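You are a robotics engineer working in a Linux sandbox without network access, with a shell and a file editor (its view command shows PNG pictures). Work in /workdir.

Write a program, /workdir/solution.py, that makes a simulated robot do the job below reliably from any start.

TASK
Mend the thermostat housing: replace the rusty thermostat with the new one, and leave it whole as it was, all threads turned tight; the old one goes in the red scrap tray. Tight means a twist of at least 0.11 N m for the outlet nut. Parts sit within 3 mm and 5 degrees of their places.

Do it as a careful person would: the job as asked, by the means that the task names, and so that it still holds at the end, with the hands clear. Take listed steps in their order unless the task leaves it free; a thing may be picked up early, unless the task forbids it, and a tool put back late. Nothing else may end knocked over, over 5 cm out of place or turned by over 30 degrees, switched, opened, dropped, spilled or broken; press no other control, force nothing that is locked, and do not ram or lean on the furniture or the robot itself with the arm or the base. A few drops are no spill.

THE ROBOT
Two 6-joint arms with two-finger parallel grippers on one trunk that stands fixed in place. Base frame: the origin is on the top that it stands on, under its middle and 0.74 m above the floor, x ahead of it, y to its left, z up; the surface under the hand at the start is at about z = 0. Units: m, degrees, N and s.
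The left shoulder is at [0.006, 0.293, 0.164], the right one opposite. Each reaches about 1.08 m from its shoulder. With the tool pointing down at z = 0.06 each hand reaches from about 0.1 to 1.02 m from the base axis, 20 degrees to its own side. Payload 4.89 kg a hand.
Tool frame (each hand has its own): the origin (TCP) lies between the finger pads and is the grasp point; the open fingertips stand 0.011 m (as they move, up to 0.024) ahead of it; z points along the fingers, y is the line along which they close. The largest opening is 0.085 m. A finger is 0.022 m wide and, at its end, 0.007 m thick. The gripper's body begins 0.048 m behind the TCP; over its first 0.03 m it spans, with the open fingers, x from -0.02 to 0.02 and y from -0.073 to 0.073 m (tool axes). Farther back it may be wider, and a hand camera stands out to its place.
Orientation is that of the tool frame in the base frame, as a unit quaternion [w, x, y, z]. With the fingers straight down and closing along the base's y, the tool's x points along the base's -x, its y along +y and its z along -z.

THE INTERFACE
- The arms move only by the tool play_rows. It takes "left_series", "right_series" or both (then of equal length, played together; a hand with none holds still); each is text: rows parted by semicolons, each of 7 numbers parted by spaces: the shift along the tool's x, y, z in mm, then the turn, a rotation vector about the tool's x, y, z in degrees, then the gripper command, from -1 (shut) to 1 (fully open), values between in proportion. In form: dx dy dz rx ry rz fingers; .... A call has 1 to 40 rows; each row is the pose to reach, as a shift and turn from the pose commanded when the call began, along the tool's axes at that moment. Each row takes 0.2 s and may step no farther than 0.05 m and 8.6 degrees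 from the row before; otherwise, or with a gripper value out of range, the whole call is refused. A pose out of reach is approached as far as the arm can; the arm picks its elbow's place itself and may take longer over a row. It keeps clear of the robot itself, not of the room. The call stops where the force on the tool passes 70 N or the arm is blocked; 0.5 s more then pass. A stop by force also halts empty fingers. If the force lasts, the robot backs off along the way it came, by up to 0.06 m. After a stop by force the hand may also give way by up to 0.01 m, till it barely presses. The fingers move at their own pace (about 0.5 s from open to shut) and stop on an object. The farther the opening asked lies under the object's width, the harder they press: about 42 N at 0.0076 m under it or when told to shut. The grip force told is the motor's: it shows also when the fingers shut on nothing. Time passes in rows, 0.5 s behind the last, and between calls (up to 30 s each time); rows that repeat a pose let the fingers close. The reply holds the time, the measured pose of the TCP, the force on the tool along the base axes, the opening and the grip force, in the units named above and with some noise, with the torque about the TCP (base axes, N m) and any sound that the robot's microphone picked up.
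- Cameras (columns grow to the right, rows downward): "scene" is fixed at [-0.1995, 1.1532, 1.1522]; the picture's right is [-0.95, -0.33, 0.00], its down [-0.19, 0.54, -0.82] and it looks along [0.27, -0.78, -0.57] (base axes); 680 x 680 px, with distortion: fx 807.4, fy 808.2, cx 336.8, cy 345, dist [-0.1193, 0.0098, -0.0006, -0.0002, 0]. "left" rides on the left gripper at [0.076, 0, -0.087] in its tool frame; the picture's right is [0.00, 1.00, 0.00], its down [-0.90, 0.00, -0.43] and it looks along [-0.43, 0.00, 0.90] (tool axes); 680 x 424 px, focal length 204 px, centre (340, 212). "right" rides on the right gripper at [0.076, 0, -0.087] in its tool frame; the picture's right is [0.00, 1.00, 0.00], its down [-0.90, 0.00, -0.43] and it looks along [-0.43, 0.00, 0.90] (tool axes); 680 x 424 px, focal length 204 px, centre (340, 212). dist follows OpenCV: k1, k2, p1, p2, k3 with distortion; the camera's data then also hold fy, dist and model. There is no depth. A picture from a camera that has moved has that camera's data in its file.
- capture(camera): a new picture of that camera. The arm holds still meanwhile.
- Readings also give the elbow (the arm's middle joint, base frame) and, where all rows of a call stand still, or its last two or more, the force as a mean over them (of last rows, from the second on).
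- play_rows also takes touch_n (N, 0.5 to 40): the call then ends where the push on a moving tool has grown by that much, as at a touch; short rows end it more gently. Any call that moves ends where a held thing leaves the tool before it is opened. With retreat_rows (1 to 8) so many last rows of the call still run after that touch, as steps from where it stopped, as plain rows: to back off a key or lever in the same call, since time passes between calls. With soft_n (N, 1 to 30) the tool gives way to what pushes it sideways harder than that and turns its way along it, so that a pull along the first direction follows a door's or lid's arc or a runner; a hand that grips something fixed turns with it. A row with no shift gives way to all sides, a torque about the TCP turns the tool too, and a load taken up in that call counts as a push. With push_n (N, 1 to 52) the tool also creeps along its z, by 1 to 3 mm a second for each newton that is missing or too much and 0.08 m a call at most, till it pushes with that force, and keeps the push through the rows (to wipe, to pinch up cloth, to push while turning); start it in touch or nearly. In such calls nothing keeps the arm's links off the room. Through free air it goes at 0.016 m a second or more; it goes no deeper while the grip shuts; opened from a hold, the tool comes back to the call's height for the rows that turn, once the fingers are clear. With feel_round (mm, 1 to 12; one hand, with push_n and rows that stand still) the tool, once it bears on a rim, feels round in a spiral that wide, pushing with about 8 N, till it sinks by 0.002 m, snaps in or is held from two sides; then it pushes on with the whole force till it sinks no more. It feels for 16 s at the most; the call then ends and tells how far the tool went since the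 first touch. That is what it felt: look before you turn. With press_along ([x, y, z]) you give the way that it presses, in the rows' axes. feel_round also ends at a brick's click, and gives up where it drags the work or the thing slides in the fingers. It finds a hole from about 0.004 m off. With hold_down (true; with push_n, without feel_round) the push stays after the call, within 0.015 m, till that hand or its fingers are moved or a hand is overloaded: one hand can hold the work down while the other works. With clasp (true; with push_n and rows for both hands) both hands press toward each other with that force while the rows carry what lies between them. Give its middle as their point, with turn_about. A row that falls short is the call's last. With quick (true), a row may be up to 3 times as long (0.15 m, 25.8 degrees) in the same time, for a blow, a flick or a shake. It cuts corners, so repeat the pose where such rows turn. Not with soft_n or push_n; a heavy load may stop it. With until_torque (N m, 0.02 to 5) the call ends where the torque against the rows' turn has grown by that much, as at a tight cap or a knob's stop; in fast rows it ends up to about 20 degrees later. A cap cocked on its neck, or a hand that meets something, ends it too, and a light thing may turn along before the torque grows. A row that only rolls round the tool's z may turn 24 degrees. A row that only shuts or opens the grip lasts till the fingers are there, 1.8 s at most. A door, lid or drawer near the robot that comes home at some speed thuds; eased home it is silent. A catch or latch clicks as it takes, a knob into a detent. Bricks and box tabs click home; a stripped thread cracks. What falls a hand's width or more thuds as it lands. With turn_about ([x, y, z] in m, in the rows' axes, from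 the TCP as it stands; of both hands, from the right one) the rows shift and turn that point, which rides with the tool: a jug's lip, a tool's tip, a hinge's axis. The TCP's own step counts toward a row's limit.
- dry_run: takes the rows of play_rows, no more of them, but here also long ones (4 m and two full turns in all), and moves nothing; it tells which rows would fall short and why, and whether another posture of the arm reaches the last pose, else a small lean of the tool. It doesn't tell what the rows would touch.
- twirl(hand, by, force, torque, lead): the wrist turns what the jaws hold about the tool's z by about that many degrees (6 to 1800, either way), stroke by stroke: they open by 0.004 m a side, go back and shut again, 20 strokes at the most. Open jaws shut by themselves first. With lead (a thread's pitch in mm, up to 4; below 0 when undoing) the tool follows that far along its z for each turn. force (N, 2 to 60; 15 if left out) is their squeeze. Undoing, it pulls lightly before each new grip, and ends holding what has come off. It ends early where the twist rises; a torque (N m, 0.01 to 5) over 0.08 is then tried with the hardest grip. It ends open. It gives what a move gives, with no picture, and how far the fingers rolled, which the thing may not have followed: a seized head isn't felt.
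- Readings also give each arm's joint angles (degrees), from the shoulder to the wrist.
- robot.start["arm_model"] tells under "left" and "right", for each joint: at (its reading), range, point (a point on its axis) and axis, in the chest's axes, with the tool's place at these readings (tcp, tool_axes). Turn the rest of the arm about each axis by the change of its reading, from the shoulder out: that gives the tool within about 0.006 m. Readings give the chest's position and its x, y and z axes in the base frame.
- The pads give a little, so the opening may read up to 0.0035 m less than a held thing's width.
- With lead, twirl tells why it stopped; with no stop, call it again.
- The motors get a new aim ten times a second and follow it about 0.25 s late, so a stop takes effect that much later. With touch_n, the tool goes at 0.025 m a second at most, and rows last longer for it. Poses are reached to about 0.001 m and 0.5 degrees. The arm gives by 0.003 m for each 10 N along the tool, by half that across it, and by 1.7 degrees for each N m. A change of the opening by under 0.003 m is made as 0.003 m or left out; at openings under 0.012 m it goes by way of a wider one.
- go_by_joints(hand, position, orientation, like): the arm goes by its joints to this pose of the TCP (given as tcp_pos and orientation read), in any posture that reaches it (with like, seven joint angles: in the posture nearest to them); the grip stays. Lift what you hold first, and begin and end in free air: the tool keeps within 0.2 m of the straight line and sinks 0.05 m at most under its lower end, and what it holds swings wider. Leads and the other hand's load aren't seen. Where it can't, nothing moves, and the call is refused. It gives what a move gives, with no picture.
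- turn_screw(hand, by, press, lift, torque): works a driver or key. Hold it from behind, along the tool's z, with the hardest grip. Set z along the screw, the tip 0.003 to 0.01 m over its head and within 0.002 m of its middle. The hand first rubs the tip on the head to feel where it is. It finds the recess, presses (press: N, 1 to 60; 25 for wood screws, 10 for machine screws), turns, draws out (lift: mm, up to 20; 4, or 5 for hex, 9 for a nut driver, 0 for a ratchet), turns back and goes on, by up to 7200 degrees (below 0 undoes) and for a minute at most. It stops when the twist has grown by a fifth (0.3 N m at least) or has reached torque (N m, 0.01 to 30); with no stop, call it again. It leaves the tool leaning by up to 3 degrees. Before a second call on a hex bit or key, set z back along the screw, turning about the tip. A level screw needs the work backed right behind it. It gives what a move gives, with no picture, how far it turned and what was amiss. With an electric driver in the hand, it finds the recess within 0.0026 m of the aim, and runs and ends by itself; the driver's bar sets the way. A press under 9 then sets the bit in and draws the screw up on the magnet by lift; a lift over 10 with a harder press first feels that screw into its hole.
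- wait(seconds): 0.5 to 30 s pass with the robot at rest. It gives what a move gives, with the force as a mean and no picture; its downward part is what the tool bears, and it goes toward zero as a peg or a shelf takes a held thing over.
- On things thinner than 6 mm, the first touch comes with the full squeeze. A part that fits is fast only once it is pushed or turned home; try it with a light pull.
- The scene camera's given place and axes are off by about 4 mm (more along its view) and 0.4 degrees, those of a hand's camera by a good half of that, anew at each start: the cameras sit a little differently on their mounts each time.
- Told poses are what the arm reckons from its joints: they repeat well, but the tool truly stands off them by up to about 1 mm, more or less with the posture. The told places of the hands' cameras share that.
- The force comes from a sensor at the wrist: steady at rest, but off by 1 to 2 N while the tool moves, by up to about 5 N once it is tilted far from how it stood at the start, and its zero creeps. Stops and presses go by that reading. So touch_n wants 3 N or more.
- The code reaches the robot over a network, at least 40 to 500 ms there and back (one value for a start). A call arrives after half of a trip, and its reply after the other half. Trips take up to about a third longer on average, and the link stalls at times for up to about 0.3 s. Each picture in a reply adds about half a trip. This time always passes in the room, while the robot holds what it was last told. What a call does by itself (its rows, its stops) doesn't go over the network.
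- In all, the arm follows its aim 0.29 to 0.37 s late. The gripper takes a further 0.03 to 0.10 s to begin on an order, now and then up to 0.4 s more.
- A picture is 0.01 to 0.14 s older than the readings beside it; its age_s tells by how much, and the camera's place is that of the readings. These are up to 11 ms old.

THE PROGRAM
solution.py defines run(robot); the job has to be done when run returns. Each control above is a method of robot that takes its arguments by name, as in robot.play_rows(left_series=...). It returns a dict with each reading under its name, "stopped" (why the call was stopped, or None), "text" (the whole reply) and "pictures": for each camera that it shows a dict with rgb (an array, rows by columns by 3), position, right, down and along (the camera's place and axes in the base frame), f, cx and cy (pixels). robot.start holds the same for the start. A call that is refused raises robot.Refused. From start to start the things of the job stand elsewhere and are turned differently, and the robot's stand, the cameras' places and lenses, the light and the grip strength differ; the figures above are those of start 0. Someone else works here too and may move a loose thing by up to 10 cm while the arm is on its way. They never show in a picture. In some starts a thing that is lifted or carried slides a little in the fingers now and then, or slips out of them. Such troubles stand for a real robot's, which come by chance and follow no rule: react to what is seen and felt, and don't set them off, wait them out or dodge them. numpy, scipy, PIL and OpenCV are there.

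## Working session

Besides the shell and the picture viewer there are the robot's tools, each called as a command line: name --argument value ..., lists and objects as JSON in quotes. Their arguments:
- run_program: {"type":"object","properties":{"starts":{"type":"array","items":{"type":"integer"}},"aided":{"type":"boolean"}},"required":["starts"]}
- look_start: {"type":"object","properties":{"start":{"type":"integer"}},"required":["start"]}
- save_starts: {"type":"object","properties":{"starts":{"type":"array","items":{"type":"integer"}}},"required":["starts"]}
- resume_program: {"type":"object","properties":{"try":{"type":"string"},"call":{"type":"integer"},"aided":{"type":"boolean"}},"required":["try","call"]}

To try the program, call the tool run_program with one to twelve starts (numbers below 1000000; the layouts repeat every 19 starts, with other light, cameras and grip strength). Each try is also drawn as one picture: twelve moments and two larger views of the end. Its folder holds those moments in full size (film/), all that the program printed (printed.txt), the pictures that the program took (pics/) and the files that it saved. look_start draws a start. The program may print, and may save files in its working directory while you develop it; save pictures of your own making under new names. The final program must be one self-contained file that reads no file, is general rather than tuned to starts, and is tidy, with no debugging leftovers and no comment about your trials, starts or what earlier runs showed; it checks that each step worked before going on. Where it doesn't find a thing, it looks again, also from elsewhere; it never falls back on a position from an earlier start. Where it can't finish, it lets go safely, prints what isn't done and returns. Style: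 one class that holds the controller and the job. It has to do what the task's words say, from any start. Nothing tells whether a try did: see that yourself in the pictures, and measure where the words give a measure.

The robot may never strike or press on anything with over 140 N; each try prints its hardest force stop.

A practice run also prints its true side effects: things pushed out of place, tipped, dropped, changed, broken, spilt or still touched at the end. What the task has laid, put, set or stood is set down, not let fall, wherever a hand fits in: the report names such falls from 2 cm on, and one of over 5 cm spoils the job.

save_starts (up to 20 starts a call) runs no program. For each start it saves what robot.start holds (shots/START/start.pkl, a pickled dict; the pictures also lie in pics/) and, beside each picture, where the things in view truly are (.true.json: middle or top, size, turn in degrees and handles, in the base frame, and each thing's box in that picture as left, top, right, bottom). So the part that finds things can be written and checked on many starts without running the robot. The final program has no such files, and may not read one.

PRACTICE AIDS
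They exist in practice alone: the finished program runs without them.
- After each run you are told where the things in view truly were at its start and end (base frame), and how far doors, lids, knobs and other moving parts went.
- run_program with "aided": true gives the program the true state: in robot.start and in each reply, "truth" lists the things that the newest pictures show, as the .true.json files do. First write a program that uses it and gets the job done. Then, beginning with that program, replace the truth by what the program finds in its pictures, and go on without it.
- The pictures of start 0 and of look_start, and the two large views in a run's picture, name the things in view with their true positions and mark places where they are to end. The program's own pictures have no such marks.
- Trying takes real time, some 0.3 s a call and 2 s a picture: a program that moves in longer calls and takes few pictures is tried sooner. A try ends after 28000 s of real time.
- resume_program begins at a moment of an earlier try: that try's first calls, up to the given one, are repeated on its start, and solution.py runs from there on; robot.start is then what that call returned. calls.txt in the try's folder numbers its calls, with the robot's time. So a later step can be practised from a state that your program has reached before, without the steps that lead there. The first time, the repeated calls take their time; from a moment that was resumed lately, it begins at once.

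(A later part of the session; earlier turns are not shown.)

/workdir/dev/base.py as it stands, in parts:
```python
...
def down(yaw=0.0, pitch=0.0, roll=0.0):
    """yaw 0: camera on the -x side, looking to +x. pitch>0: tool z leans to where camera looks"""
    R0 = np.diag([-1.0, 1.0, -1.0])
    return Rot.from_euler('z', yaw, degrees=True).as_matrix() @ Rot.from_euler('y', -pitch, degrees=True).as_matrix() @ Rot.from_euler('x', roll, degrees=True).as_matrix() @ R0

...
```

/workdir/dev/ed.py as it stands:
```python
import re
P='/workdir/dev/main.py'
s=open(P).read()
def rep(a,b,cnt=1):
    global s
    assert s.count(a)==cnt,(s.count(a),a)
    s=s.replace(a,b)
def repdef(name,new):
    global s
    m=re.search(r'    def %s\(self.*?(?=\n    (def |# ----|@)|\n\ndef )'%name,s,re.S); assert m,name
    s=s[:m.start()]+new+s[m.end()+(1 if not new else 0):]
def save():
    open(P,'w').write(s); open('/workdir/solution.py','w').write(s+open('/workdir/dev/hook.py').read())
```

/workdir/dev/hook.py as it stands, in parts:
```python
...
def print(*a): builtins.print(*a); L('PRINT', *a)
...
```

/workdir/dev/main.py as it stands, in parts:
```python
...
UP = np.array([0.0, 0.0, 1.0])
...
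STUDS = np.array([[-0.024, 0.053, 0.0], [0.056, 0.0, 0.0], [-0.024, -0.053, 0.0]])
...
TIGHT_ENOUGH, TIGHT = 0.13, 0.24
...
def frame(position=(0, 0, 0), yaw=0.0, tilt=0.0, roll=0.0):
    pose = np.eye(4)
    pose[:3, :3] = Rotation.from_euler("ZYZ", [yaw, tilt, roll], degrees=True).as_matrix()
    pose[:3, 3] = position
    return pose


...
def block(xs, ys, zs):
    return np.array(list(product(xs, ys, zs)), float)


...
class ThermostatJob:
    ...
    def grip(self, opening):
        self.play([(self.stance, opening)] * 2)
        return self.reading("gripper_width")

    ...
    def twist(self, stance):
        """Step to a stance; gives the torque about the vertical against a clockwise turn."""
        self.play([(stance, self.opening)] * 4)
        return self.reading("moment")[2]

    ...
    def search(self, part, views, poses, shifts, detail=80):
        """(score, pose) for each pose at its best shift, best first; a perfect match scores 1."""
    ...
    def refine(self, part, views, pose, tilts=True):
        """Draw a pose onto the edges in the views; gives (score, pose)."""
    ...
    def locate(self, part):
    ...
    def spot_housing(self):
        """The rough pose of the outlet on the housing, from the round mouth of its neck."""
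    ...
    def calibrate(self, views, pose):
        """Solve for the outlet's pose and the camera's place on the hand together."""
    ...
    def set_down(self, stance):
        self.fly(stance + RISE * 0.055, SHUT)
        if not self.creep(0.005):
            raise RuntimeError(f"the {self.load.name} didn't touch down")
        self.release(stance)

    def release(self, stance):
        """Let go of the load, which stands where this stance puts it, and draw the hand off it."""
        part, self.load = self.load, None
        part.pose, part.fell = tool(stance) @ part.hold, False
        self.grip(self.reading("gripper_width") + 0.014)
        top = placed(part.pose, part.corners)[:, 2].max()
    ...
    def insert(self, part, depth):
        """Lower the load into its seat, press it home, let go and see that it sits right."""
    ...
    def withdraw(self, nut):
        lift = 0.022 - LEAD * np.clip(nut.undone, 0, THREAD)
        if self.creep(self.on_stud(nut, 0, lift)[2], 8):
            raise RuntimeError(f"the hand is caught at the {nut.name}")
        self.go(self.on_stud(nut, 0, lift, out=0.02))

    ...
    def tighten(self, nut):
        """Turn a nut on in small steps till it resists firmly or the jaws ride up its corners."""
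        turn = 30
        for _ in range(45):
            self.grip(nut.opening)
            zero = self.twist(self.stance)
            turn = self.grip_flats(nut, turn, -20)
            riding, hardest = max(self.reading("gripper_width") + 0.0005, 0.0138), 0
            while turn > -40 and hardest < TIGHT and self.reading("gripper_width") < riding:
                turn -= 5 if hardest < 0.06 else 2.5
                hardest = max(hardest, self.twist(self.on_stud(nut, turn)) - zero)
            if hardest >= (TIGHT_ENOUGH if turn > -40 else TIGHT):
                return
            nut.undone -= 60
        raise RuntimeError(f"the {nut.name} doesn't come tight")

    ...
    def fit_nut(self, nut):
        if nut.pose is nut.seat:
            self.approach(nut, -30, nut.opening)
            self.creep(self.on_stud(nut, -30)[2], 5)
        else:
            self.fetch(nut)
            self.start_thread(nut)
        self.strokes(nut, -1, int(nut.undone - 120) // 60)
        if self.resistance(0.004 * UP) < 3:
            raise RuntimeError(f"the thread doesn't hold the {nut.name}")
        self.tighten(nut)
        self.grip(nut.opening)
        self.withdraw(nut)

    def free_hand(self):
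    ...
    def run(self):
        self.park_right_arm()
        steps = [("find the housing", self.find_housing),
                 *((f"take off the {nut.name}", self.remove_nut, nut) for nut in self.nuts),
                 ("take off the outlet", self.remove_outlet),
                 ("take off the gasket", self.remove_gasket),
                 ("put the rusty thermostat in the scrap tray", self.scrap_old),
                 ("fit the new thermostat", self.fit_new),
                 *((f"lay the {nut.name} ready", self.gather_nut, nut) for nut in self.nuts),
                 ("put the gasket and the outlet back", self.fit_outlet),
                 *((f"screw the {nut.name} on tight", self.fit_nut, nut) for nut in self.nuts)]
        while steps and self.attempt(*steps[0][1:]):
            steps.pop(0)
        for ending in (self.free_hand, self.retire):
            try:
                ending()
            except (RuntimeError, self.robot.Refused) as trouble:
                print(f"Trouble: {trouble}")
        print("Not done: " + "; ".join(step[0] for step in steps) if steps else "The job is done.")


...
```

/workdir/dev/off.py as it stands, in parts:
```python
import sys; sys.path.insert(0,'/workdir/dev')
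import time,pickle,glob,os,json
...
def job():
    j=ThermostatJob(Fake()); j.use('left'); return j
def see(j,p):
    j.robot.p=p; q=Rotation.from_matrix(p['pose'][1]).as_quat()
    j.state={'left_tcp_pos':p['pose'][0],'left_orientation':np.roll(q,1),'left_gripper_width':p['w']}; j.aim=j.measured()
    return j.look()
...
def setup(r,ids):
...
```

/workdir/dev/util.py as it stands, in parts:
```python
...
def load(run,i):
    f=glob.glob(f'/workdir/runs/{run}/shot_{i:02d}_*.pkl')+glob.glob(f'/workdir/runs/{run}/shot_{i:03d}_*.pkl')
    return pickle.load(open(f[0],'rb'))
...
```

View /workdir/runs/028_start57/film.png

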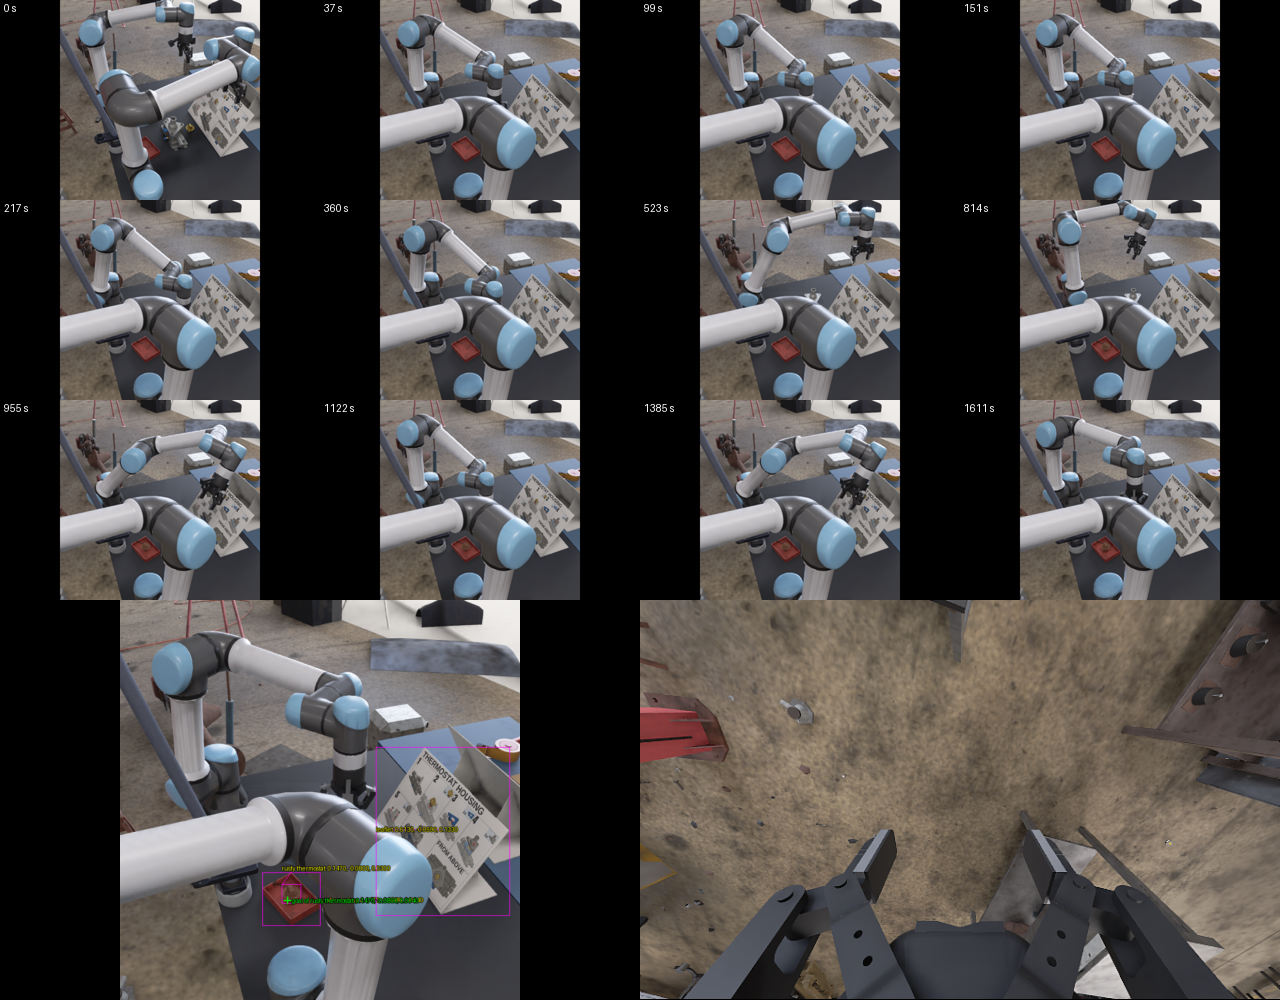

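View /workdir/runs/028_start58/film.png

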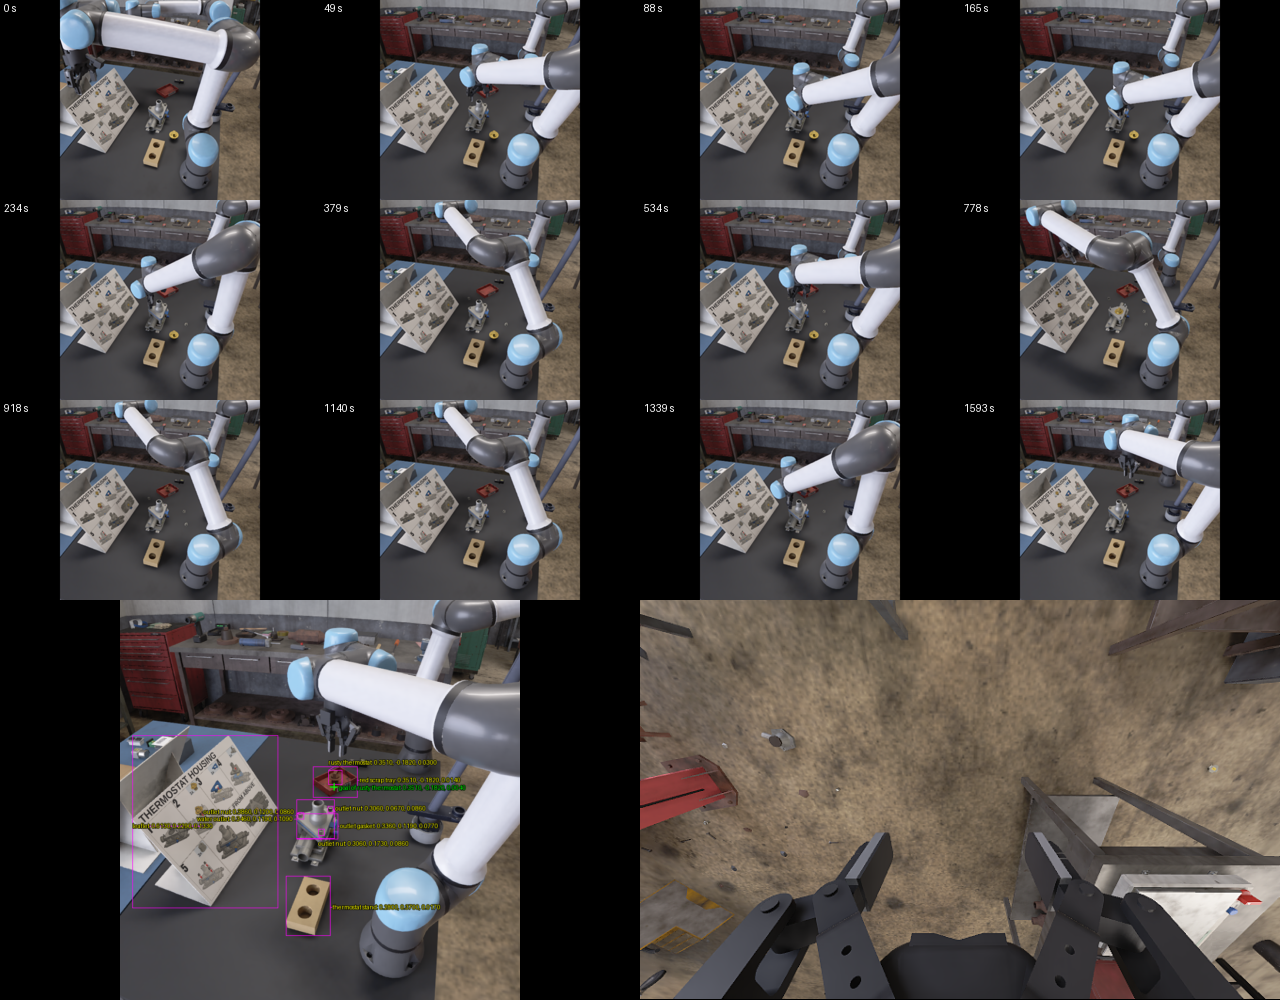

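```bash
cd /workdir; cmp solution.py dev/main.py; ls runs/028_start57 runs/028_start57/film; ls runs/028_start57/pics | tail -5; head -c 1500 runs/028_start58/calls.txt; cat runs/028_start58/printed.txt
```

```text
runs/028_start57:
calls.txt
film
film.png
pics
printed.txt
solution.py

runs/028_start57/film:
00_0s.png
01_37s.png
02_99s.png
03_151s.png
04_217s.png
05_360s.png
06_523s.png
07_814s.png
08_955s.png
09_1122s.png
10_1385s.png
11_1611s.png
783_left.png
787_left.json
787_left.png
791_left.json
791_left.png
1 1.8 s play_rows
2 5.8 s play_rows
3 9.7 s play_rows
4 13.7 s play_rows
5 17.7 s play_rows
6 17.9 s dry_run
7 19.9 s play_rows
8 20.1 s capture
9 20.4 s dry_run
10 25.0 s play_rows
11 25.2 s capture
12 25.5 s dry_run
13 30.0 s play_rows
14 30.3 s capture
15 30.6 s dry_run
16 33.6 s play_rows
17 33.8 s capture
18 36.0 s dry_run
19 39.4 s play_rows
20 39.6 s capture
21 39.9 s dry_run
22 43.5 s play_rows
23 43.6 s capture
24 43.9 s dry_run
25 49.1 s play_rows
26 49.3 s capture
27 49.6 s dry_run
28 54.4 s play_rows
29 54.6 s capture
30 55.1 s dry_run
31 59.1 s play_rows
32 63.0 s play_rows
33 63.3 s capture
34 63.6 s dry_run
35 68.2 s play_rows
36 68.4 s capture
37 68.6 s dry_run
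38 73.2 s play_rows
39 73.4 s capture
40 73.7 s dry_run
41 76.7 s play_rows
42 76.9 s capture
43 77.4 s dry_run
44 81.4 s play_rows
45 82.8 s play_rows
46 84.0 s play_rows
47 85.1 s play_rows
48 87.7 s play_rows
49 89.1 s play_rows
50 90.2 s play_rows
51 92.2 s play_rows
52 101.0 s play_rows
53 109.8 s play_rows
54 119.2 s play_rows
55 128.6 s play_rows
56 138.0 s play_rows
57 146.7 s play_rows
58 156.1 s play_rows
59 164.9 s play_rows
60 173.8 s play_rows
61 175.1 s play_rows
62 176.5 s play_rows
63 178.5 s play_rows
64 180.6 s play_rows
65 180.8 s dry_run
66 181.0 s dry_run
67 181.2 s dry_run
68 184.2 s play_rows
69 185.8 s play_rows
70 191.4 s play_rows
71 192.8 s play_rows
72 193.9 s play_rows
73 194.2 s dry_run
74 195.8 s play_rows
75 199.6 s play_rows
76 199.7 s capture
77 200.0 s dry_run
78 204.6Trouble: the hand is caught at the far nut
The job is done.
```

```bash
cd /workdir && grep -n -B14 -A8 wait runs/028_start58/calls.txt | cut -d' ' -f1-4 | tr '\n' '|'; echo; grep wait runs/028_start57/calls.txt; grep -l "is caught" runs/0*/log.txt; grep -h -B6 "is caught" runs/02*/log.txt | cut -c1-200 | head -40
```

```text
94-94 251.7 s play_rows|95-95 260.4 s play_rows|96-96 269.8 s play_rows|97-97 278.6 s play_rows|98-98 288.0 s play_rows|99-99 296.8 s play_rows|100-100 305.6 s play_rows|101-101 306.9 s play_rows|102-102 308.3 s play_rows|103-103 309.7 s play_rows|104-104 312.0 s play_rows|105-105 313.1 s play_rows|106-106 314.5 s play_rows|107-107 315.8 s play_rows|108:108 317.5 s wait|109-109 321.6 s play_rows|110-110 321.9 s dry_run|111-111 322.0 s dry_run|112-112 322.2 s dry_run|113-113 325.8 s play_rows|114-114 327.6 s play_rows|115-115 333.3 s play_rows|116-116 334.6 s play_rows|--|746-746 1561.3 s play_rows|747-747 1562.9 s play_rows|748-748 1564.5 s play_rows|749-749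 1566.1 s play_rows|750-750 1567.7 s play_rows|751-751 1569.0 s play_rows|752-752 1570.7 s play_rows|753-753 1574.0 s play_rows|754-754 1575.4 s play_rows|755-755 1577.0 s play_rows|756-756 1578.6 s play_rows|757-757 1580.0 s play_rows|758-758 1582.6 s play_rows|759-759 1584.2 s play_rows|760:760 1585.8 s wait|761-761 1587.2 s play_rows|762-762 1591.4 s play_rows|763-763 1593.4 s play_rows|
108 299.5 s wait
811 1603.7 s wait
```

```bash
cd /workdir && python3 - <<'E'
import cv2,glob,numpy as np
f=sorted(glob.glob('runs/028_start57/pics/*_left.png'))[-7:-3]
print(f)
ims=[cv2.imread(x)[::-1,::-1] for x in f]
cv2.imwrite('v/m.png',np.vstack([np.hstack(ims[:2]),np.hstack(ims[2:])]))
E
```

```text
['runs/028_start57/pics/769_left.png', 'runs/028_start57/pics/772_left.png', 'runs/028_start57/pics/775_left.png', 'runs/028_start57/pics/778_left.png']
```

View /workdir/v/m.png

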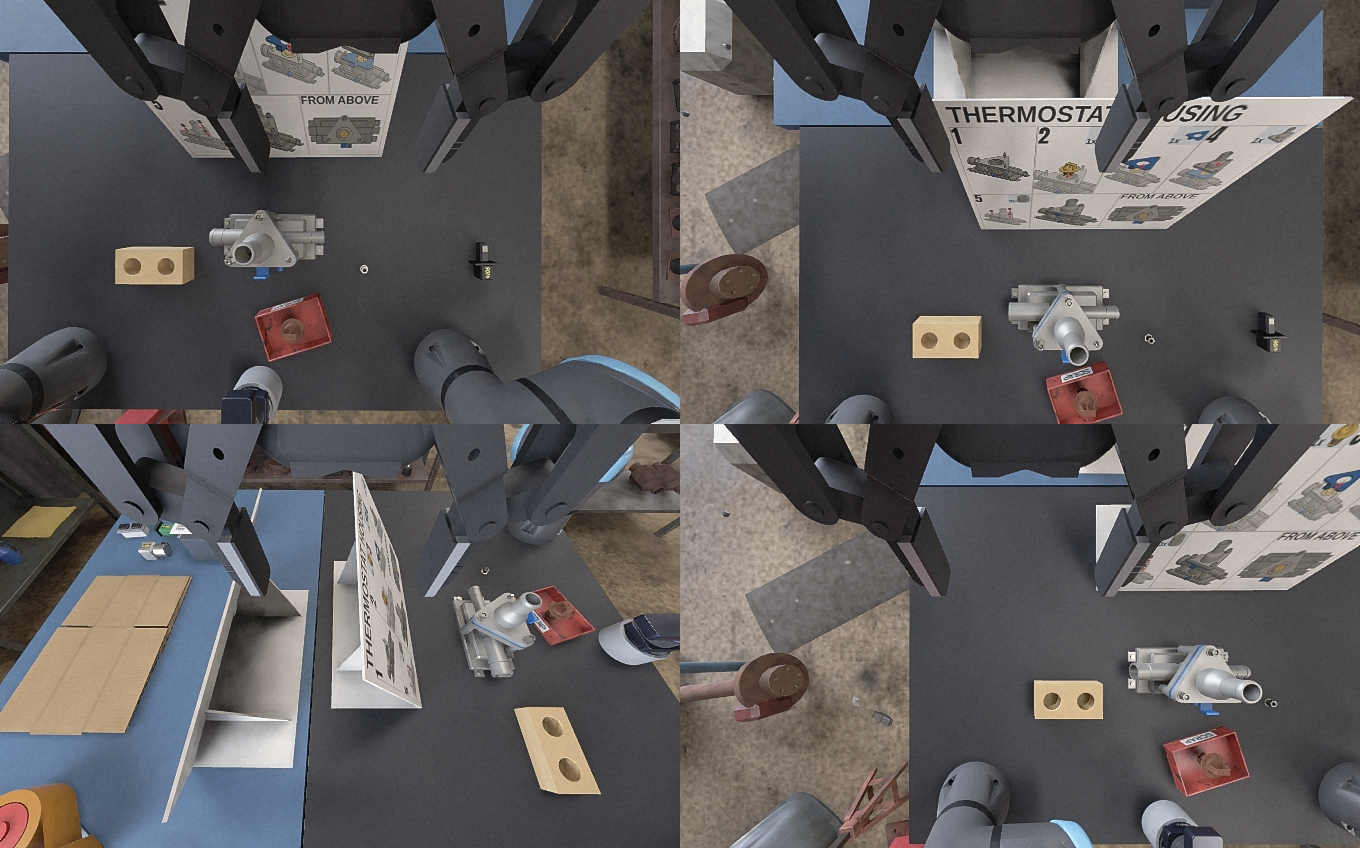

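```bash
cd /workdir && cat > solution.py <<'E'
def run(robot):
    s = robot.start
    print({k: s[k] for k in s if k.startswith('left_') and 'joint' not in k and 'elbow' not in k}, s['stopped'])
E
```

```text
(no output)
```

resume_program --try "028_start58" --call 101

```text
start 58: the program ran to its end; ended at 307 s after 0 calls; force stops 0; side effects: wj stat nut is still touched; picture: runs/029_start58/film.png
truly, at the start (base frame, m): new thermostat middle [0.208, 0.24, 0.026], turned -78.0 degrees; outlet gasket middle [0.335, 0.12, 0.077], turned -90.0 degrees; water outlet middle [0.346, 0.12, 0.109], turned -90.0 degrees; outlet nut middle [0.386, 0.12, 0.086], turned -90.0 degrees; outlet nut middle [0.306, 0.173, 0.086], turned -90.0 degrees; outlet nut middle [0.306, 0.067, 0.086], turned -90.0 degrees; red scrap tray top [0.351, -0.182, 0.004], turned -125.0 degrees; leaflet middle [0.613, 0.229, 0.133], turned -93.0 degrees; red scrap tray middle [0.351, -0.182, 0.014], turned -125.0 degrees
truly, at the end (base frame, m): new thermostat middle [0.208, 0.24, 0.026], turned -78.0 degrees; outlet gasket middle [0.335, 0.12, 0.077], turned -90.0 degrees; water outlet middle [0.346, 0.12, 0.109], turned -90.0 degrees; outlet nut middle [0.386, 0.12, 0.097], turned -77.0 degrees; outlet nut middle [0.156, 0.12, 0.006], turned -61.0 degrees; outlet nut middle [0.306, 0.067, 0.086], turned -90.0 degrees; red scrap tray top [0.351, -0.182, 0.004], turned -125.0 degrees; leaflet middle [0.613, 0.229, 0.133], turned -93.0 degrees; thermostat stand middle [0.28, 0.37, 0.017], turned -90.0 degrees; red scrap tray middle [0.351, -0.182, 0.014], turned -125.0 degrees
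{'left_tcp_pos': [0.3856, 0.1198, 0.1191], 'left_orientation': [0.001, -0.255, 0.967, 0.001], 'left_ft_force': [0.8, 0.3, -0.5], 'left_mean force': [0.79, 0.22, -0.38], 'left_moment': [-0.03, 0.1, 0.0], 'left_gripper_width': 0.0144, 'left_gripper_force': 18.6} None
```

resume_program --try "028_start58" --call 104

```text
start 58: the program ran to its end; ended at 312 s after 0 calls; force stops 0; side effects: none; picture: runs/030_start58/film.png
truly, at the start (base frame, m): new thermostat middle [0.208, 0.24, 0.026], turned -78.0 degrees; outlet gasket middle [0.335, 0.12, 0.077], turned -90.0 degrees; water outlet middle [0.346, 0.12, 0.109], turned -90.0 degrees; outlet nut middle [0.386, 0.12, 0.086], turned -90.0 degrees; outlet nut middle [0.306, 0.173, 0.086], turned -90.0 degrees; outlet nut middle [0.306, 0.067, 0.086], turned -90.0 degrees; red scrap tray top [0.351, -0.182, 0.004], turned -125.0 degrees; leaflet middle [0.613, 0.229, 0.133], turned -93.0 degrees; red scrap tray middle [0.351, -0.182, 0.014], turned -125.0 degrees
truly, at the end (base frame, m): new thermostat middle [0.208, 0.24, 0.026], turned -78.0 degrees; outlet gasket middle [0.335, 0.12, 0.077], turned -90.0 degrees; water outlet middle [0.346, 0.12, 0.109], turned -90.0 degrees; outlet nut middle [0.386, 0.12, 0.093], turned -77.0 degrees; outlet nut middle [0.156, 0.12, 0.006], turned -61.0 degrees; outlet nut middle [0.306, 0.067, 0.086], turned -90.0 degrees; red scrap tray top [0.351, -0.182, 0.004], turned -125.0 degrees; leaflet middle [0.613, 0.229, 0.133], turned -93.0 degrees; thermostat stand middle [0.28, 0.37, 0.017], turned -90.0 degrees; red scrap tray middle [0.351, -0.182, 0.014], turned -125.0 degrees
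{'left_tcp_pos': [0.3855, 0.1198, 0.1148], 'left_orientation': [0.002, 0.001, 1.0, 0.0], 'left_ft_force': [0.6, -0.3, -0.3], 'left_moment': [0.05, 0.07, 0.01], 'left_gripper_width': 0.0227, 'left_gripper_force': 0.1} None
```

resume_program --try "028_start58" --call 106

```text
start 58: the program ran to its end; ended at 315 s after 0 calls; force stops 0; side effects: wj stat nut is still touched; picture: runs/031_start58/film.png
truly, at the start (base frame, m): new thermostat middle [0.208, 0.24, 0.026], turned -78.0 degrees; outlet gasket middle [0.335, 0.12, 0.077], turned -90.0 degrees; water outlet middle [0.346, 0.12, 0.109], turned -90.0 degrees; outlet nut middle [0.386, 0.12, 0.086], turned -90.0 degrees; outlet nut middle [0.306, 0.173, 0.086], turned -90.0 degrees; outlet nut middle [0.306, 0.067, 0.086], turned -90.0 degrees; red scrap tray top [0.351, -0.182, 0.004], turned -125.0 degrees; leaflet middle [0.613, 0.229, 0.133], turned -93.0 degrees; red scrap tray middle [0.351, -0.182, 0.014], turned -125.0 degrees
truly, at the end (base frame, m): new thermostat middle [0.208, 0.24, 0.026], turned -78.0 degrees; outlet gasket middle [0.335, 0.12, 0.077], turned -90.0 degrees; water outlet middle [0.346, 0.12, 0.109], turned -90.0 degrees; outlet nut middle [0.386, 0.12, 0.093], turned -92.0 degrees; outlet nut middle [0.156, 0.12, 0.006], turned -61.0 degrees; outlet nut middle [0.306, 0.067, 0.086], turned -90.0 degrees; red scrap tray top [0.351, -0.182, 0.004], turned -125.0 degrees; leaflet middle [0.613, 0.229, 0.133], turned -93.0 degrees; thermostat stand middle [0.28, 0.37, 0.017], turned -90.0 degrees; red scrap tray middle [0.351, -0.182, 0.014], turned -125.0 degrees
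{'left_tcp_pos': [0.3863, 0.1198, 0.1157], 'left_orientation': [0.002, 0.001, 1.0, 0.002], 'left_ft_force': [2.4, 3.1, -0.1], 'left_moment': [0.02, 0.07, -0.02], 'left_gripper_width': 0.0131, 'left_gripper_force': 29.2} None
```

resume_program --try "028_start58" --call 107

```text
start 58: the program ran to its end; ended at 316 s after 0 calls; force stops 0; side effects: wj stat nut is still touched; picture: runs/032_start58/film.png
truly, at the start (base frame, m): new thermostat middle [0.208, 0.24, 0.026], turned -78.0 degrees; outlet gasket middle [0.335, 0.12, 0.077], turned -90.0 degrees; water outlet middle [0.346, 0.12, 0.109], turned -90.0 degrees; outlet nut middle [0.386, 0.12, 0.086], turned -90.0 degrees; outlet nut middle [0.306, 0.173, 0.086], turned -90.0 degrees; outlet nut middle [0.306, 0.067, 0.086], turned -90.0 degrees; red scrap tray top [0.351, -0.182, 0.004], turned -125.0 degrees; leaflet middle [0.613, 0.229, 0.133], turned -93.0 degrees; red scrap tray middle [0.351, -0.182, 0.014], turned -125.0 degrees
truly, at the end (base frame, m): new thermostat middle [0.208, 0.24, 0.026], turned -78.0 degrees; outlet gasket middle [0.335, 0.12, 0.077], turned -90.0 degrees; water outlet middle [0.346, 0.12, 0.109], turned -90.0 degrees; outlet nut middle [0.386, 0.12, 0.093], turned -92.0 degrees; outlet nut middle [0.156, 0.12, 0.006], turned -61.0 degrees; outlet nut middle [0.306, 0.067, 0.086], turned -90.0 degrees; rusty thermostat middle [0.33, 0.12, 0.063], turned -90.0 degrees; red scrap tray top [0.351, -0.182, 0.004], turned -125.0 degrees; leaflet middle [0.613, 0.229, 0.133], turned -93.0 degrees; thermostat stand middle [0.28, 0.37, 0.017], turned -90.0 degrees; red scrap tray middle [0.351, -0.182, 0.014], turned -125.0 degrees
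{'left_tcp_pos': [0.3862, 0.1199, 0.1158], 'left_orientation': [0.002, 0.001, 1.0, 0.0], 'left_ft_force': [0.2, -0.1, -0.2], 'left_moment': [0.03, 0.02, 0.0], 'left_gripper_width': 0.0131, 'left_gripper_force': 29.2} stopped in row 3 (left hand): the force on the tool changed by as much as was asked; the commanded pose now lies on the row's line, as far along as the tool got
```

resume_program --try "028_start58" --call 109

```text
start 58: the program ran to its end; ended at 322 s after 0 calls; force stops 0; side effects: wj stat nut is still touched; picture: runs/033_start58/film.png
truly, at the start (base frame, m): new thermostat middle [0.208, 0.24, 0.026], turned -78.0 degrees; outlet gasket middle [0.335, 0.12, 0.077], turned -90.0 degrees; water outlet middle [0.346, 0.12, 0.109], turned -90.0 degrees; outlet nut middle [0.386, 0.12, 0.086], turned -90.0 degrees; outlet nut middle [0.306, 0.173, 0.086], turned -90.0 degrees; outlet nut middle [0.306, 0.067, 0.086], turned -90.0 degrees; red scrap tray top [0.351, -0.182, 0.004], turned -125.0 degrees; leaflet middle [0.613, 0.229, 0.133], turned -93.0 degrees; red scrap tray middle [0.351, -0.182, 0.014], turned -125.0 degrees
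truly, at the end (base frame, m): new thermostat middle [0.208, 0.24, 0.026], turned -78.0 degrees; outlet gasket middle [0.335, 0.12, 0.077], turned -90.0 degrees; water outlet middle [0.346, 0.12, 0.109], turned -90.0 degrees; outlet nut middle [0.385, 0.12, 0.133], turned -92.0 degrees; outlet nut middle [0.156, 0.12, 0.006], turned -61.0 degrees; outlet nut middle [0.306, 0.067, 0.086], turned -90.0 degrees; rusty thermostat middle [0.33, 0.12, 0.063], turned -90.0 degrees; red scrap tray top [0.351, -0.182, 0.004], turned -125.0 degrees; leaflet middle [0.613, 0.229, 0.133], turned -93.0 degrees; thermostat stand middle [0.28, 0.37, 0.017], turned -90.0 degrees; red scrap tray middle [0.351, -0.182, 0.014], turned -125.0 degrees
{'left_tcp_pos': [0.3856, 0.1197, 0.1557], 'left_orientation': [0.002, 0.001, 1.0, 0.001], 'left_ft_force': [0.5, 0.0, -0.5], 'left_moment': [0.01, 0.06, -0.01], 'left_gripper_width': 0.0131, 'left_gripper_force': 29.2} None
```

```bash
cd /workdir && cp dev/main.py solution.py && cd dev && cat > a.py <<'E'
from off import *
import re
for r in sys.argv[1:]:
    L=open(f'/workdir/runs/{r}/log.txt').read().split('\n')
    j=setup(r,[8,9,10,11])
    sets=[('on',[5,6,7])]
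    k=[i for i,l in enumerate(L) if '> insert outlet' in l]
    if k: sets.append(('off',[int(l.split()[1]) for l in L[k[-1]:] if l.split()[:1]==['shot']][:3]))
    out=[]
    for name,ids in sets:
        V=[see(j,load(r,i)) for i in ids]
        for n in j.nuts:
            f=j.search(n,V,[n.seat@frame(yaw=y) for y in range(0,60,10)],block(*[(-0.001,0,0.001)]*2,np.arange(-0.002,0.009,0.001)))
            s,p=j.refine(n,V,f[0][1],False)
            out.append('%s %.2f %4.1f'%(name,s,1000*(p-n.seat)[2,3]))
    print(r,' | '.join(out))
E
ls ../runs | grep -E '^02[234]' | xargs -P 2 -n 10 python3 a.py
```

```text
023_start48 on 0.51 -0.6 | on 0.50 -0.1 | on 0.49 -0.4 | off 0.15 10.3 | off 0.19  0.8 | off 0.14  3.4
024_start49 on 0.50 -0.6 | on 0.48 -1.0 | on 0.46 -0.7 | off 0.26  0.5 | off 0.14  1.8 | off 0.11  0.0
024_start50 on 0.55 -0.7 | on 0.50 -1.2 | on 0.43 -0.8 | off 0.15  5.7 | off 0.16  0.8 | off 0.15  9.3
024_start51 on 0.53 -0.7 | on 0.51 -1.0 | on 0.45 -0.7 | off 0.22 -1.0 | off 0.13  5.4 | off 0.14  4.3
024_start52 on 0.51 -1.2 | on 0.49 -0.9 | on 0.46 -1.3
024_start53 on 0.50 -0.8 | on 0.54 -0.9 | on 0.48 -0.9 | off 0.14 -1.4 | off 0.18 -1.6 | off 0.18  2.4
024_start54 on 0.55 -0.8 | on 0.46 -0.7 | on 0.43 -0.6 | off 0.13  5.7 | off 0.15  5.6 | off 0.17  2.4
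024_start55 on 0.48 -0.7 | on 0.51 -1.1 | on 0.47 -0.7 | off 0.23  2.1 | off 0.14 -1.2 | off 0.17  3.8
024_start56 on 0.48 -1.2 | on 0.49 -1.0 | on 0.47 -0.8 | off 0.17  4.9 | off 0.09  1.3 | off 0.17 -0.6
022_start38 on 0.52 -0.7 | on 0.50 -0.8 | on 0.46 -0.6 | off 0.14  9.9 | off 0.10  6.1 | off 0.14  2.1
022_start41 on 0.51 -0.5 | on 0.47 -1.0 | on 0.47 -0.8 | off 0.13  5.3 | off 0.08  5.9 | off 0.17 -0.3
023_start39 on 0.45 -1.1 | on 0.47 -0.8 | on 0.39 -0.4 | off 0.23 -1.3 | off 0.18  3.2 | off 0.14  5.2
023_start40 on 0.51 -0.8 | on 0.49 -0.7 | on 0.44 -0.7 | off 0.15  3.1 | off 0.15  5.9 | off 0.17  2.5
023_start42 on 0.52 -1.0 | on 0.51 -0.9 | on 0.49 -0.9 | off 0.09 11.7 | off 0.17 -2.6 | off 0.19  5.6
023_start43 on 0.42 -1.4 | on 0.49 -0.5 | on 0.44 -0.5 | off 0.19  2.1 | off 0.15  3.1 | off 0.15  6.9
023_start44 on 0.48 -0.9 | on 0.52 -0.5 | on 0.46 -0.4 | off 0.14  4.2 | off 0.15 -0.7 | off 0.13 -0.6
023_start45 on 0.44 -0.9 | on 0.48 -1.0 | on 0.42 -0.5 | off 0.17 -0.5 | off 0.13  2.2 | off 0.20  8.5
023_start46 on 0.49 -0.8 | on 0.53 -0.7 | on 0.43 -1.0 | off 0.18  0.0 | off 0.16 -0.9 | off 0.17  2.7
023_start47 on 0.47 -1.0 | on 0.51 -0.8 | on 0.43 -0.6 | off 0.15  3.1 | off 0.08  6.3 | off 0.16  1.4
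```

```bash
cd /workdir/dev && cp main.py main_v6.py && cat > e.py <<'E'
import sys; sys.path.insert(0,'/workdir/dev')
from ed import *
rep("""        self.release(stance)
        self.locate(part)
        error = inv(part.seat) @ part.pose
""","""        self.release(stance)
        self.check_seat(part)

    def check_seat(self, part):
        self.locate(part)
        error = inv(part.seat) @ part.pose
""")
rep('''        """Turn a nut on in small steps till it resists firmly or the jaws ride up its corners."""
''','''        """Turn a nut on till it resists firmly or the jaws ride up its corners; gives the twist."""
''')
rep("""            if hardest >= (TIGHT_ENOUGH if turn > -40 else TIGHT):
                return
""","""            if hardest >= (TIGHT_ENOUGH if turn > -40 else TIGHT):
                return hardest
""")
rep("""        self.tighten(nut)
        self.grip(nut.opening)
        self.withdraw(nut)
""",'''        print(f"The {nut.name} is tight at {self.tighten(nut):.2f} N m.")
        self.grip(nut.opening)
        self.withdraw(nut)

    def look_over(self):
        """See that the outlet still sits right and that its nuts are all the way down."""
        self.check_seat(self.outlet)
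        shifts = block(*[np.linspace(-0.0015, 0.0015, 7)] * 3)
        for nut in self.nuts:
            poses = [nut.seat @ frame(yaw=yaw) for yaw in range(0, nut.symmetry, 10)]
            if self.search(nut, self.close_views, poses, shifts)[0][0] < 0.31:
                raise RuntimeError(f"the {nut.name} isn't to be seen down on the outlet")
''')
rep("""                 *((f"screw the {nut.name} on tight", self.fit_nut, nut) for nut in self.nuts)]
""","""                 *((f"screw the {nut.name} on tight", self.fit_nut, nut) for nut in self.nuts),
                 ("look the mended housing over", self.look_over)]
""")
save()
E
python3 e.py; awk 'length>100' main.py; cat > a.py <<'E'
from off import *
for r in sys.argv[1:]:
    L=open(f'/workdir/runs/{r}/log.txt').read().split('\n')
    j=setup(r,[8,9,10,11])
    sets=[('on',[5,6,7])]
    k=[i for i,l in enumerate(L) if '> insert outlet' in l]
    if k: sets.append(('off',[int(l.split()[1]) for l in L[k[-1]:] if l.split()[:1]==['shot']][:3]))
    out=[]
    for name,ids in sets:
        V=[see(j,load(r,i)) for i in ids]
        for n in j.nuts:
            s,p=j.search(n,V,[n.seat@frame(yaw=y) for y in range(0,60,10)],block(*[np.linspace(-0.0015, 0.0015, 7)] * 3))[0]
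            out.append('%s %.2f'%(name,s))
    print(r,' | '.join(out))
E
ls ../runs | grep -E '^02[234]' | xargs -P 2 -n 10 python3 a.py; cp main.py ../solution.py
```

```text
023_start48 on 0.53 | on 0.50 | on 0.50 | off 0.20 | off 0.22 | off 0.25
024_start49 on 0.51 | on 0.48 | on 0.44 | off 0.24 | off 0.23 | off 0.22
024_start50 on 0.56 | on 0.51 | on 0.46 | off 0.24 | off 0.22 | off 0.23
024_start51 on 0.52 | on 0.52 | on 0.45 | off 0.21 | off 0.21 | off 0.22
024_start52 on 0.51 | on 0.50 | on 0.45
024_start53 on 0.50 | on 0.54 | on 0.51 | off 0.18 | off 0.23 | off 0.27
024_start54 on 0.56 | on 0.47 | on 0.43 | off 0.19 | off 0.21 | off 0.24
024_start55 on 0.50 | on 0.50 | on 0.48 | off 0.23 | off 0.20 | off 0.25
024_start56 on 0.49 | on 0.49 | on 0.49 | off 0.24 | off 0.18 | off 0.28
022_start38 on 0.53 | on 0.52 | on 0.50 | off 0.21 | off 0.19 | off 0.22
022_start41 on 0.50 | on 0.48 | on 0.46 | off 0.19 | off 0.20 | off 0.25
023_start39 on 0.47 | on 0.48 | on 0.39 | off 0.24 | off 0.23 | off 0.25
023_start40 on 0.52 | on 0.50 | on 0.45 | off 0.19 | off 0.23 | off 0.24
023_start42 on 0.54 | on 0.51 | on 0.51 | off 0.18 | off 0.22 | off 0.26
023_start43 on 0.43 | on 0.50 | on 0.47 | off 0.23 | off 0.21 | off 0.25
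023_start44 on 0.47 | on 0.53 | on 0.48 | off 0.18 | off 0.22 | off 0.26
023_start45 on 0.45 | on 0.48 | on 0.42 | off 0.22 | off 0.20 | off 0.25
023_start46 on 0.51 | on 0.52 | on 0.44 | off 0.19 | off 0.21 | off 0.25
023_start47 on 0.48 | on 0.52 | on 0.45 | off 0.17 | off 0.19 | off 0.27
```

```bash
cd /workdir && sed -i 's/shifts)\[0\]\[0\] < 0.31:/shifts)[0][0] < 0.33:/' dev/main.py && cp dev/main.py solution.py && grep -n "0.33:" solution.py
```

```text
1195:            if self.search(nut, self.close_views, poses, shifts)[0][0] < 0.33:
```

run_program --starts '[59,60]' --aided false

```text
start 59: the program ran to its end; ended at 1517 s after 750 calls; force stops 0; side effects: none; picture: runs/034_start59/film.png
truly, at the start (base frame, m): new thermostat middle [0.405, 0.146, 0.026], turned 59.0 degrees; outlet gasket middle [0.285, 0.12, 0.077], turned -90.0 degrees; water outlet middle [0.296, 0.12, 0.109], turned -90.0 degrees; outlet nut middle [0.336, 0.12, 0.086], turned -90.0 degrees; outlet nut middle [0.256, 0.173, 0.086], turned -90.0 degrees; red scrap tray top [0.372, -0.151, 0.004], turned -127.0 degrees; leaflet middle [0.577, 0.143, 0.133], turned -90.0 degrees; red scrap tray middle [0.372, -0.151, 0.014], turned -127.0 degrees; leaflet middle [0.826, 0.2, 0.133], turned 90.0 degrees
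truly, at the end (base frame, m): new thermostat middle [0.28, 0.12, 0.063], turned -90.0 degrees; outlet gasket middle [0.286, 0.119, 0.076], turned -90.0 degrees; water outlet middle [0.296, 0.119, 0.109], turned -90.0 degrees; outlet nut middle [0.336, 0.12, 0.086], turned -74.0 degrees; outlet nut middle [0.256, 0.173, 0.086], turned -77.0 degrees; outlet nut middle [0.256, 0.067, 0.086], turned 52.0 degrees; rusty thermostat middle [0.372, -0.152, 0.03], turned -90.0 degrees; red scrap tray top [0.372, -0.151, 0.004], turned -127.0 degrees; leaflet middle [0.577, 0.143, 0.133], turned -90.0 degrees; thermostat stand middle [0.23, 0.37, 0.017], turned -90.0 degrees; red scrap tray middle [0.372, -0.151, 0.014], turned -127.0 degrees
The left nut is tight at 0.28 N m.
The far nut is tight at 0.24 N m.
The right nut is tight at 0.25 N m.
The job is done.

start 60: the program ran to its end; ended at 1811 s after 816 calls; force stops 0; side effects: none; picture: runs/034_start60/film.png
truly, at the start (base frame, m): outlet gasket middle [0.285, -0.03, 0.077], turned -90.0 degrees; water outlet middle [0.296, -0.03, 0.109], turned -90.0 degrees; outlet nut middle [0.336, -0.03, 0.086], turned -90.0 degrees; outlet nut middle [0.256, 0.023, 0.086], turned -90.0 degrees; outlet nut middle [0.256, -0.083, 0.086], turned -90.0 degrees; red scrap tray top [0.234, -0.282, 0.004], turned -82.0 degrees; leaflet middle [0.487, -0.096, 0.133], turned -90.0 degrees; leaflet middle [0.826, 0.05, 0.133], turned 90.0 degrees
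truly, at the end (base frame, m): new thermostat middle [0.281, -0.03, 0.063], turned -90.0 degrees; outlet gasket middle [0.285, -0.03, 0.077], turned -90.0 degrees; water outlet middle [0.296, -0.03, 0.109], turned -90.0 degrees; outlet nut middle [0.336, -0.03, 0.086], turned -13.0 degrees; outlet nut middle [0.256, 0.023, 0.086], turned -77.0 degrees; outlet nut middle [0.256, -0.083, 0.086], turned -8.0 degrees; rusty thermostat middle [0.234, -0.281, 0.03], turned -90.0 degrees; red scrap tray top [0.234, -0.282, 0.004], turned -82.0 degrees; leaflet middle [0.487, -0.096, 0.133], turned -90.0 degrees; thermostat stand middle [0.23, 0.22, 0.017], turned -90.0 degrees; red scrap tray middle [0.234, -0.282, 0.014], turned -82.0 degrees
The left nut is tight at 0.23 N m.
The far nut is tight at 0.22 N m.
The right nut is tight at 0.23 N m.
Trouble: the left nut isn't to be seen down on the outlet
Trouble: the left nut isn't to be seen down on the outlet
The job is done.
```

```bash
cd /workdir; cmp solution.py dev/main.py; ls runs/034_start60/pics | grep png | tail -22 | tr '\n' ' '; cat $(ls runs/034_start60/pics/*.json | tail -1); python3 - <<'E'
import cv2,glob,numpy as np
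f=sorted(glob.glob('runs/034_start60/pics/*_left.png'))
g=sorted(glob.glob('runs/034_start59/pics/*_left.png'))
rows=[f[-17:-14],f[-3:],g[-3:]]
print(rows)
cv2.imwrite('v/m.png',np.vstack([np.hstack([cv2.resize(cv2.imread(x)[150:310,260:420][::-1,::-1],None,fx=2.6,fy=2.6,interpolation=cv2.INTER_CUBIC) for x in r]) for r in rows]))
E
```

```text
715_left.png 801_left.png 804_left.png 807_left.png 810_left.png 814_left.png 818_left.png 823_left.png 829_left.png 832_left.png 835_left.png 838_left.png 842_left.png 846_left.png 850_left.png 856_left.png 859_left.png 862_left.png 865_left.png 869_left.png 874_left.png 878_left.png {"position": [0.3387, 0.0194, 0.3152], "right": [0.6426, -0.7662, 0.0009], "down": [-0.6938, -0.5813, 0.4251], "along": [-0.3252, -0.2738, -0.9052], "f": 203.9, "cx": 340.0, "cy": 212.0, "age_s": 0.035}[['runs/034_start60/pics/814_left.png', 'runs/034_start60/pics/818_left.png', 'runs/034_start60/pics/823_left.png'], ['runs/034_start60/pics/869_left.png', 'runs/034_start60/pics/874_left.png', 'runs/034_start60/pics/878_left.png'], ['runs/034_start59/pics/798_left.png', 'runs/034_start59/pics/802_left.png', 'runs/034_start59/pics/806_left.png']]
```

View /workdir/v/m.png

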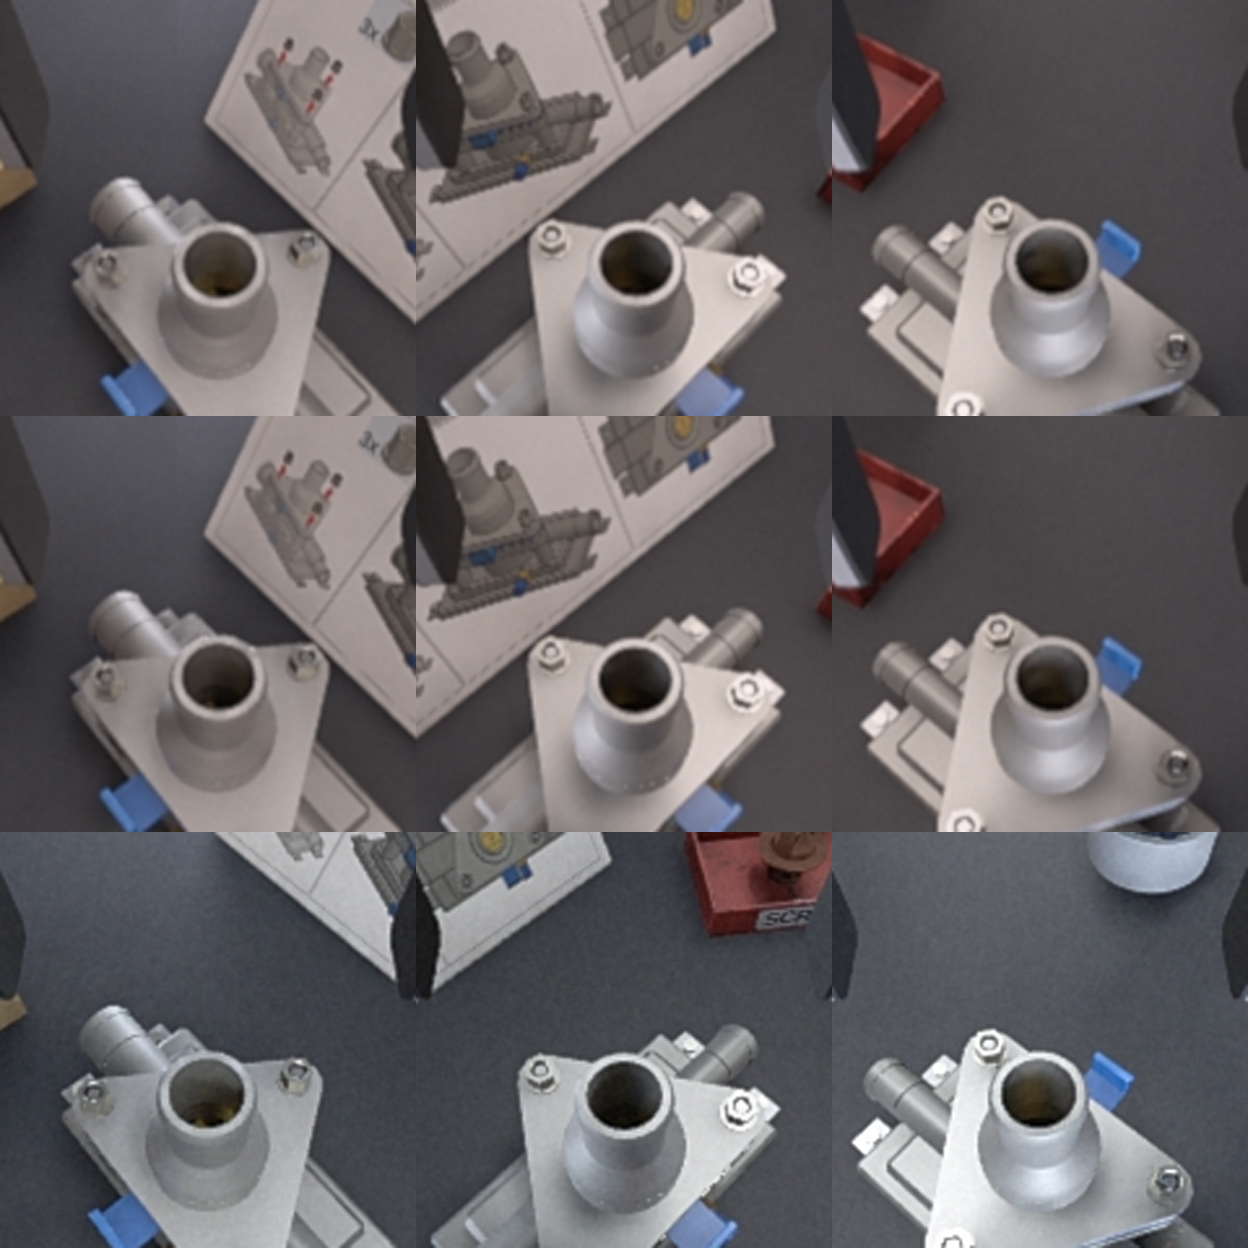

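```bash
cd /workdir/dev && cat > a.py <<'E'
from off import *
p0=load('023_start48',5)
def cam(p):
    c=frame(p['position']); c[:3,:3]=np.column_stack([p[a] for a in ('right','down','along')]); return c
T=frame(p0['pose'][0]); T[:3,:3]=p0['pose'][1]; M=inv(cam(p0))@T
def loadpng(f,w=0.085):
    p=json.load(open(f[:-3]+'json')); p['rgb']=cv2.imread(f)[...,::-1].copy(); t=cam(p)@M; p['pose']=(t[:3,3],t[:3,:3]); p['w']=w; return p
def scores(j,V): return ' '.join('%.2f'%j.search(n,V,[n.seat@frame(yaw=y) for y in range(0,60,10)],block(*[np.linspace(-0.0015, 0.0015, 7)] * 3))[0][0] for n in j.nuts)
for r in sys.argv[1:]:
    F=sorted(glob.glob(f'/workdir/runs/{r}/pics/*_left.png')); F=[f for f in F if not f.endswith('000_left.png')]
    j=job(); j.views=[see(j,loadpng(f)) for f in F[:4]]
    s,pose=j.spot_housing(); V=[see(j,loadpng(f)) for f in F[4:8]]; s2,pose=j.calibrate(V,pose)
    j.housing=pose@frame(-UP*0.068)
    for n,st in zip(j.nuts,STUDS): n.pose=n.seat=j.housing@frame(st+UP*0.08)
    print(r,'%.2f %.2f'%(s,s2),'| 4:',scores(j,V),'| 3:',scores(j,V[1:]),'| end:',scores(j,[see(j,loadpng(f)) for f in F[-3:]]))
E
python3 a.py 034_start60 034_start59 028_start57 028_start58 023_start39
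```

```text
034_start60 0.76 0.78 | 4: 0.43 0.48 0.42 | 3: 0.46 0.48 0.45 | end: 0.36 0.38 0.36
034_start59 0.74 0.79 | 4: 0.44 0.49 0.43 | 3: 0.46 0.50 0.44 | end: 0.37 0.40 0.40
028_start57 0.75 0.79 | 4: 0.48 0.53 0.47 | 3: 0.52 0.56 0.50 | end: 0.00 0.00 0.00
028_start58 0.80 0.81 | 4: 0.52 0.46 0.45 | 3: 0.53 0.48 0.47 | end: 0.00 0.00 0.00
023_start39 0.77 0.79 | 4: 0.47 0.46 0.37 | 3: 0.47 0.48 0.39 | end: 0.11 0.11 0.21
```

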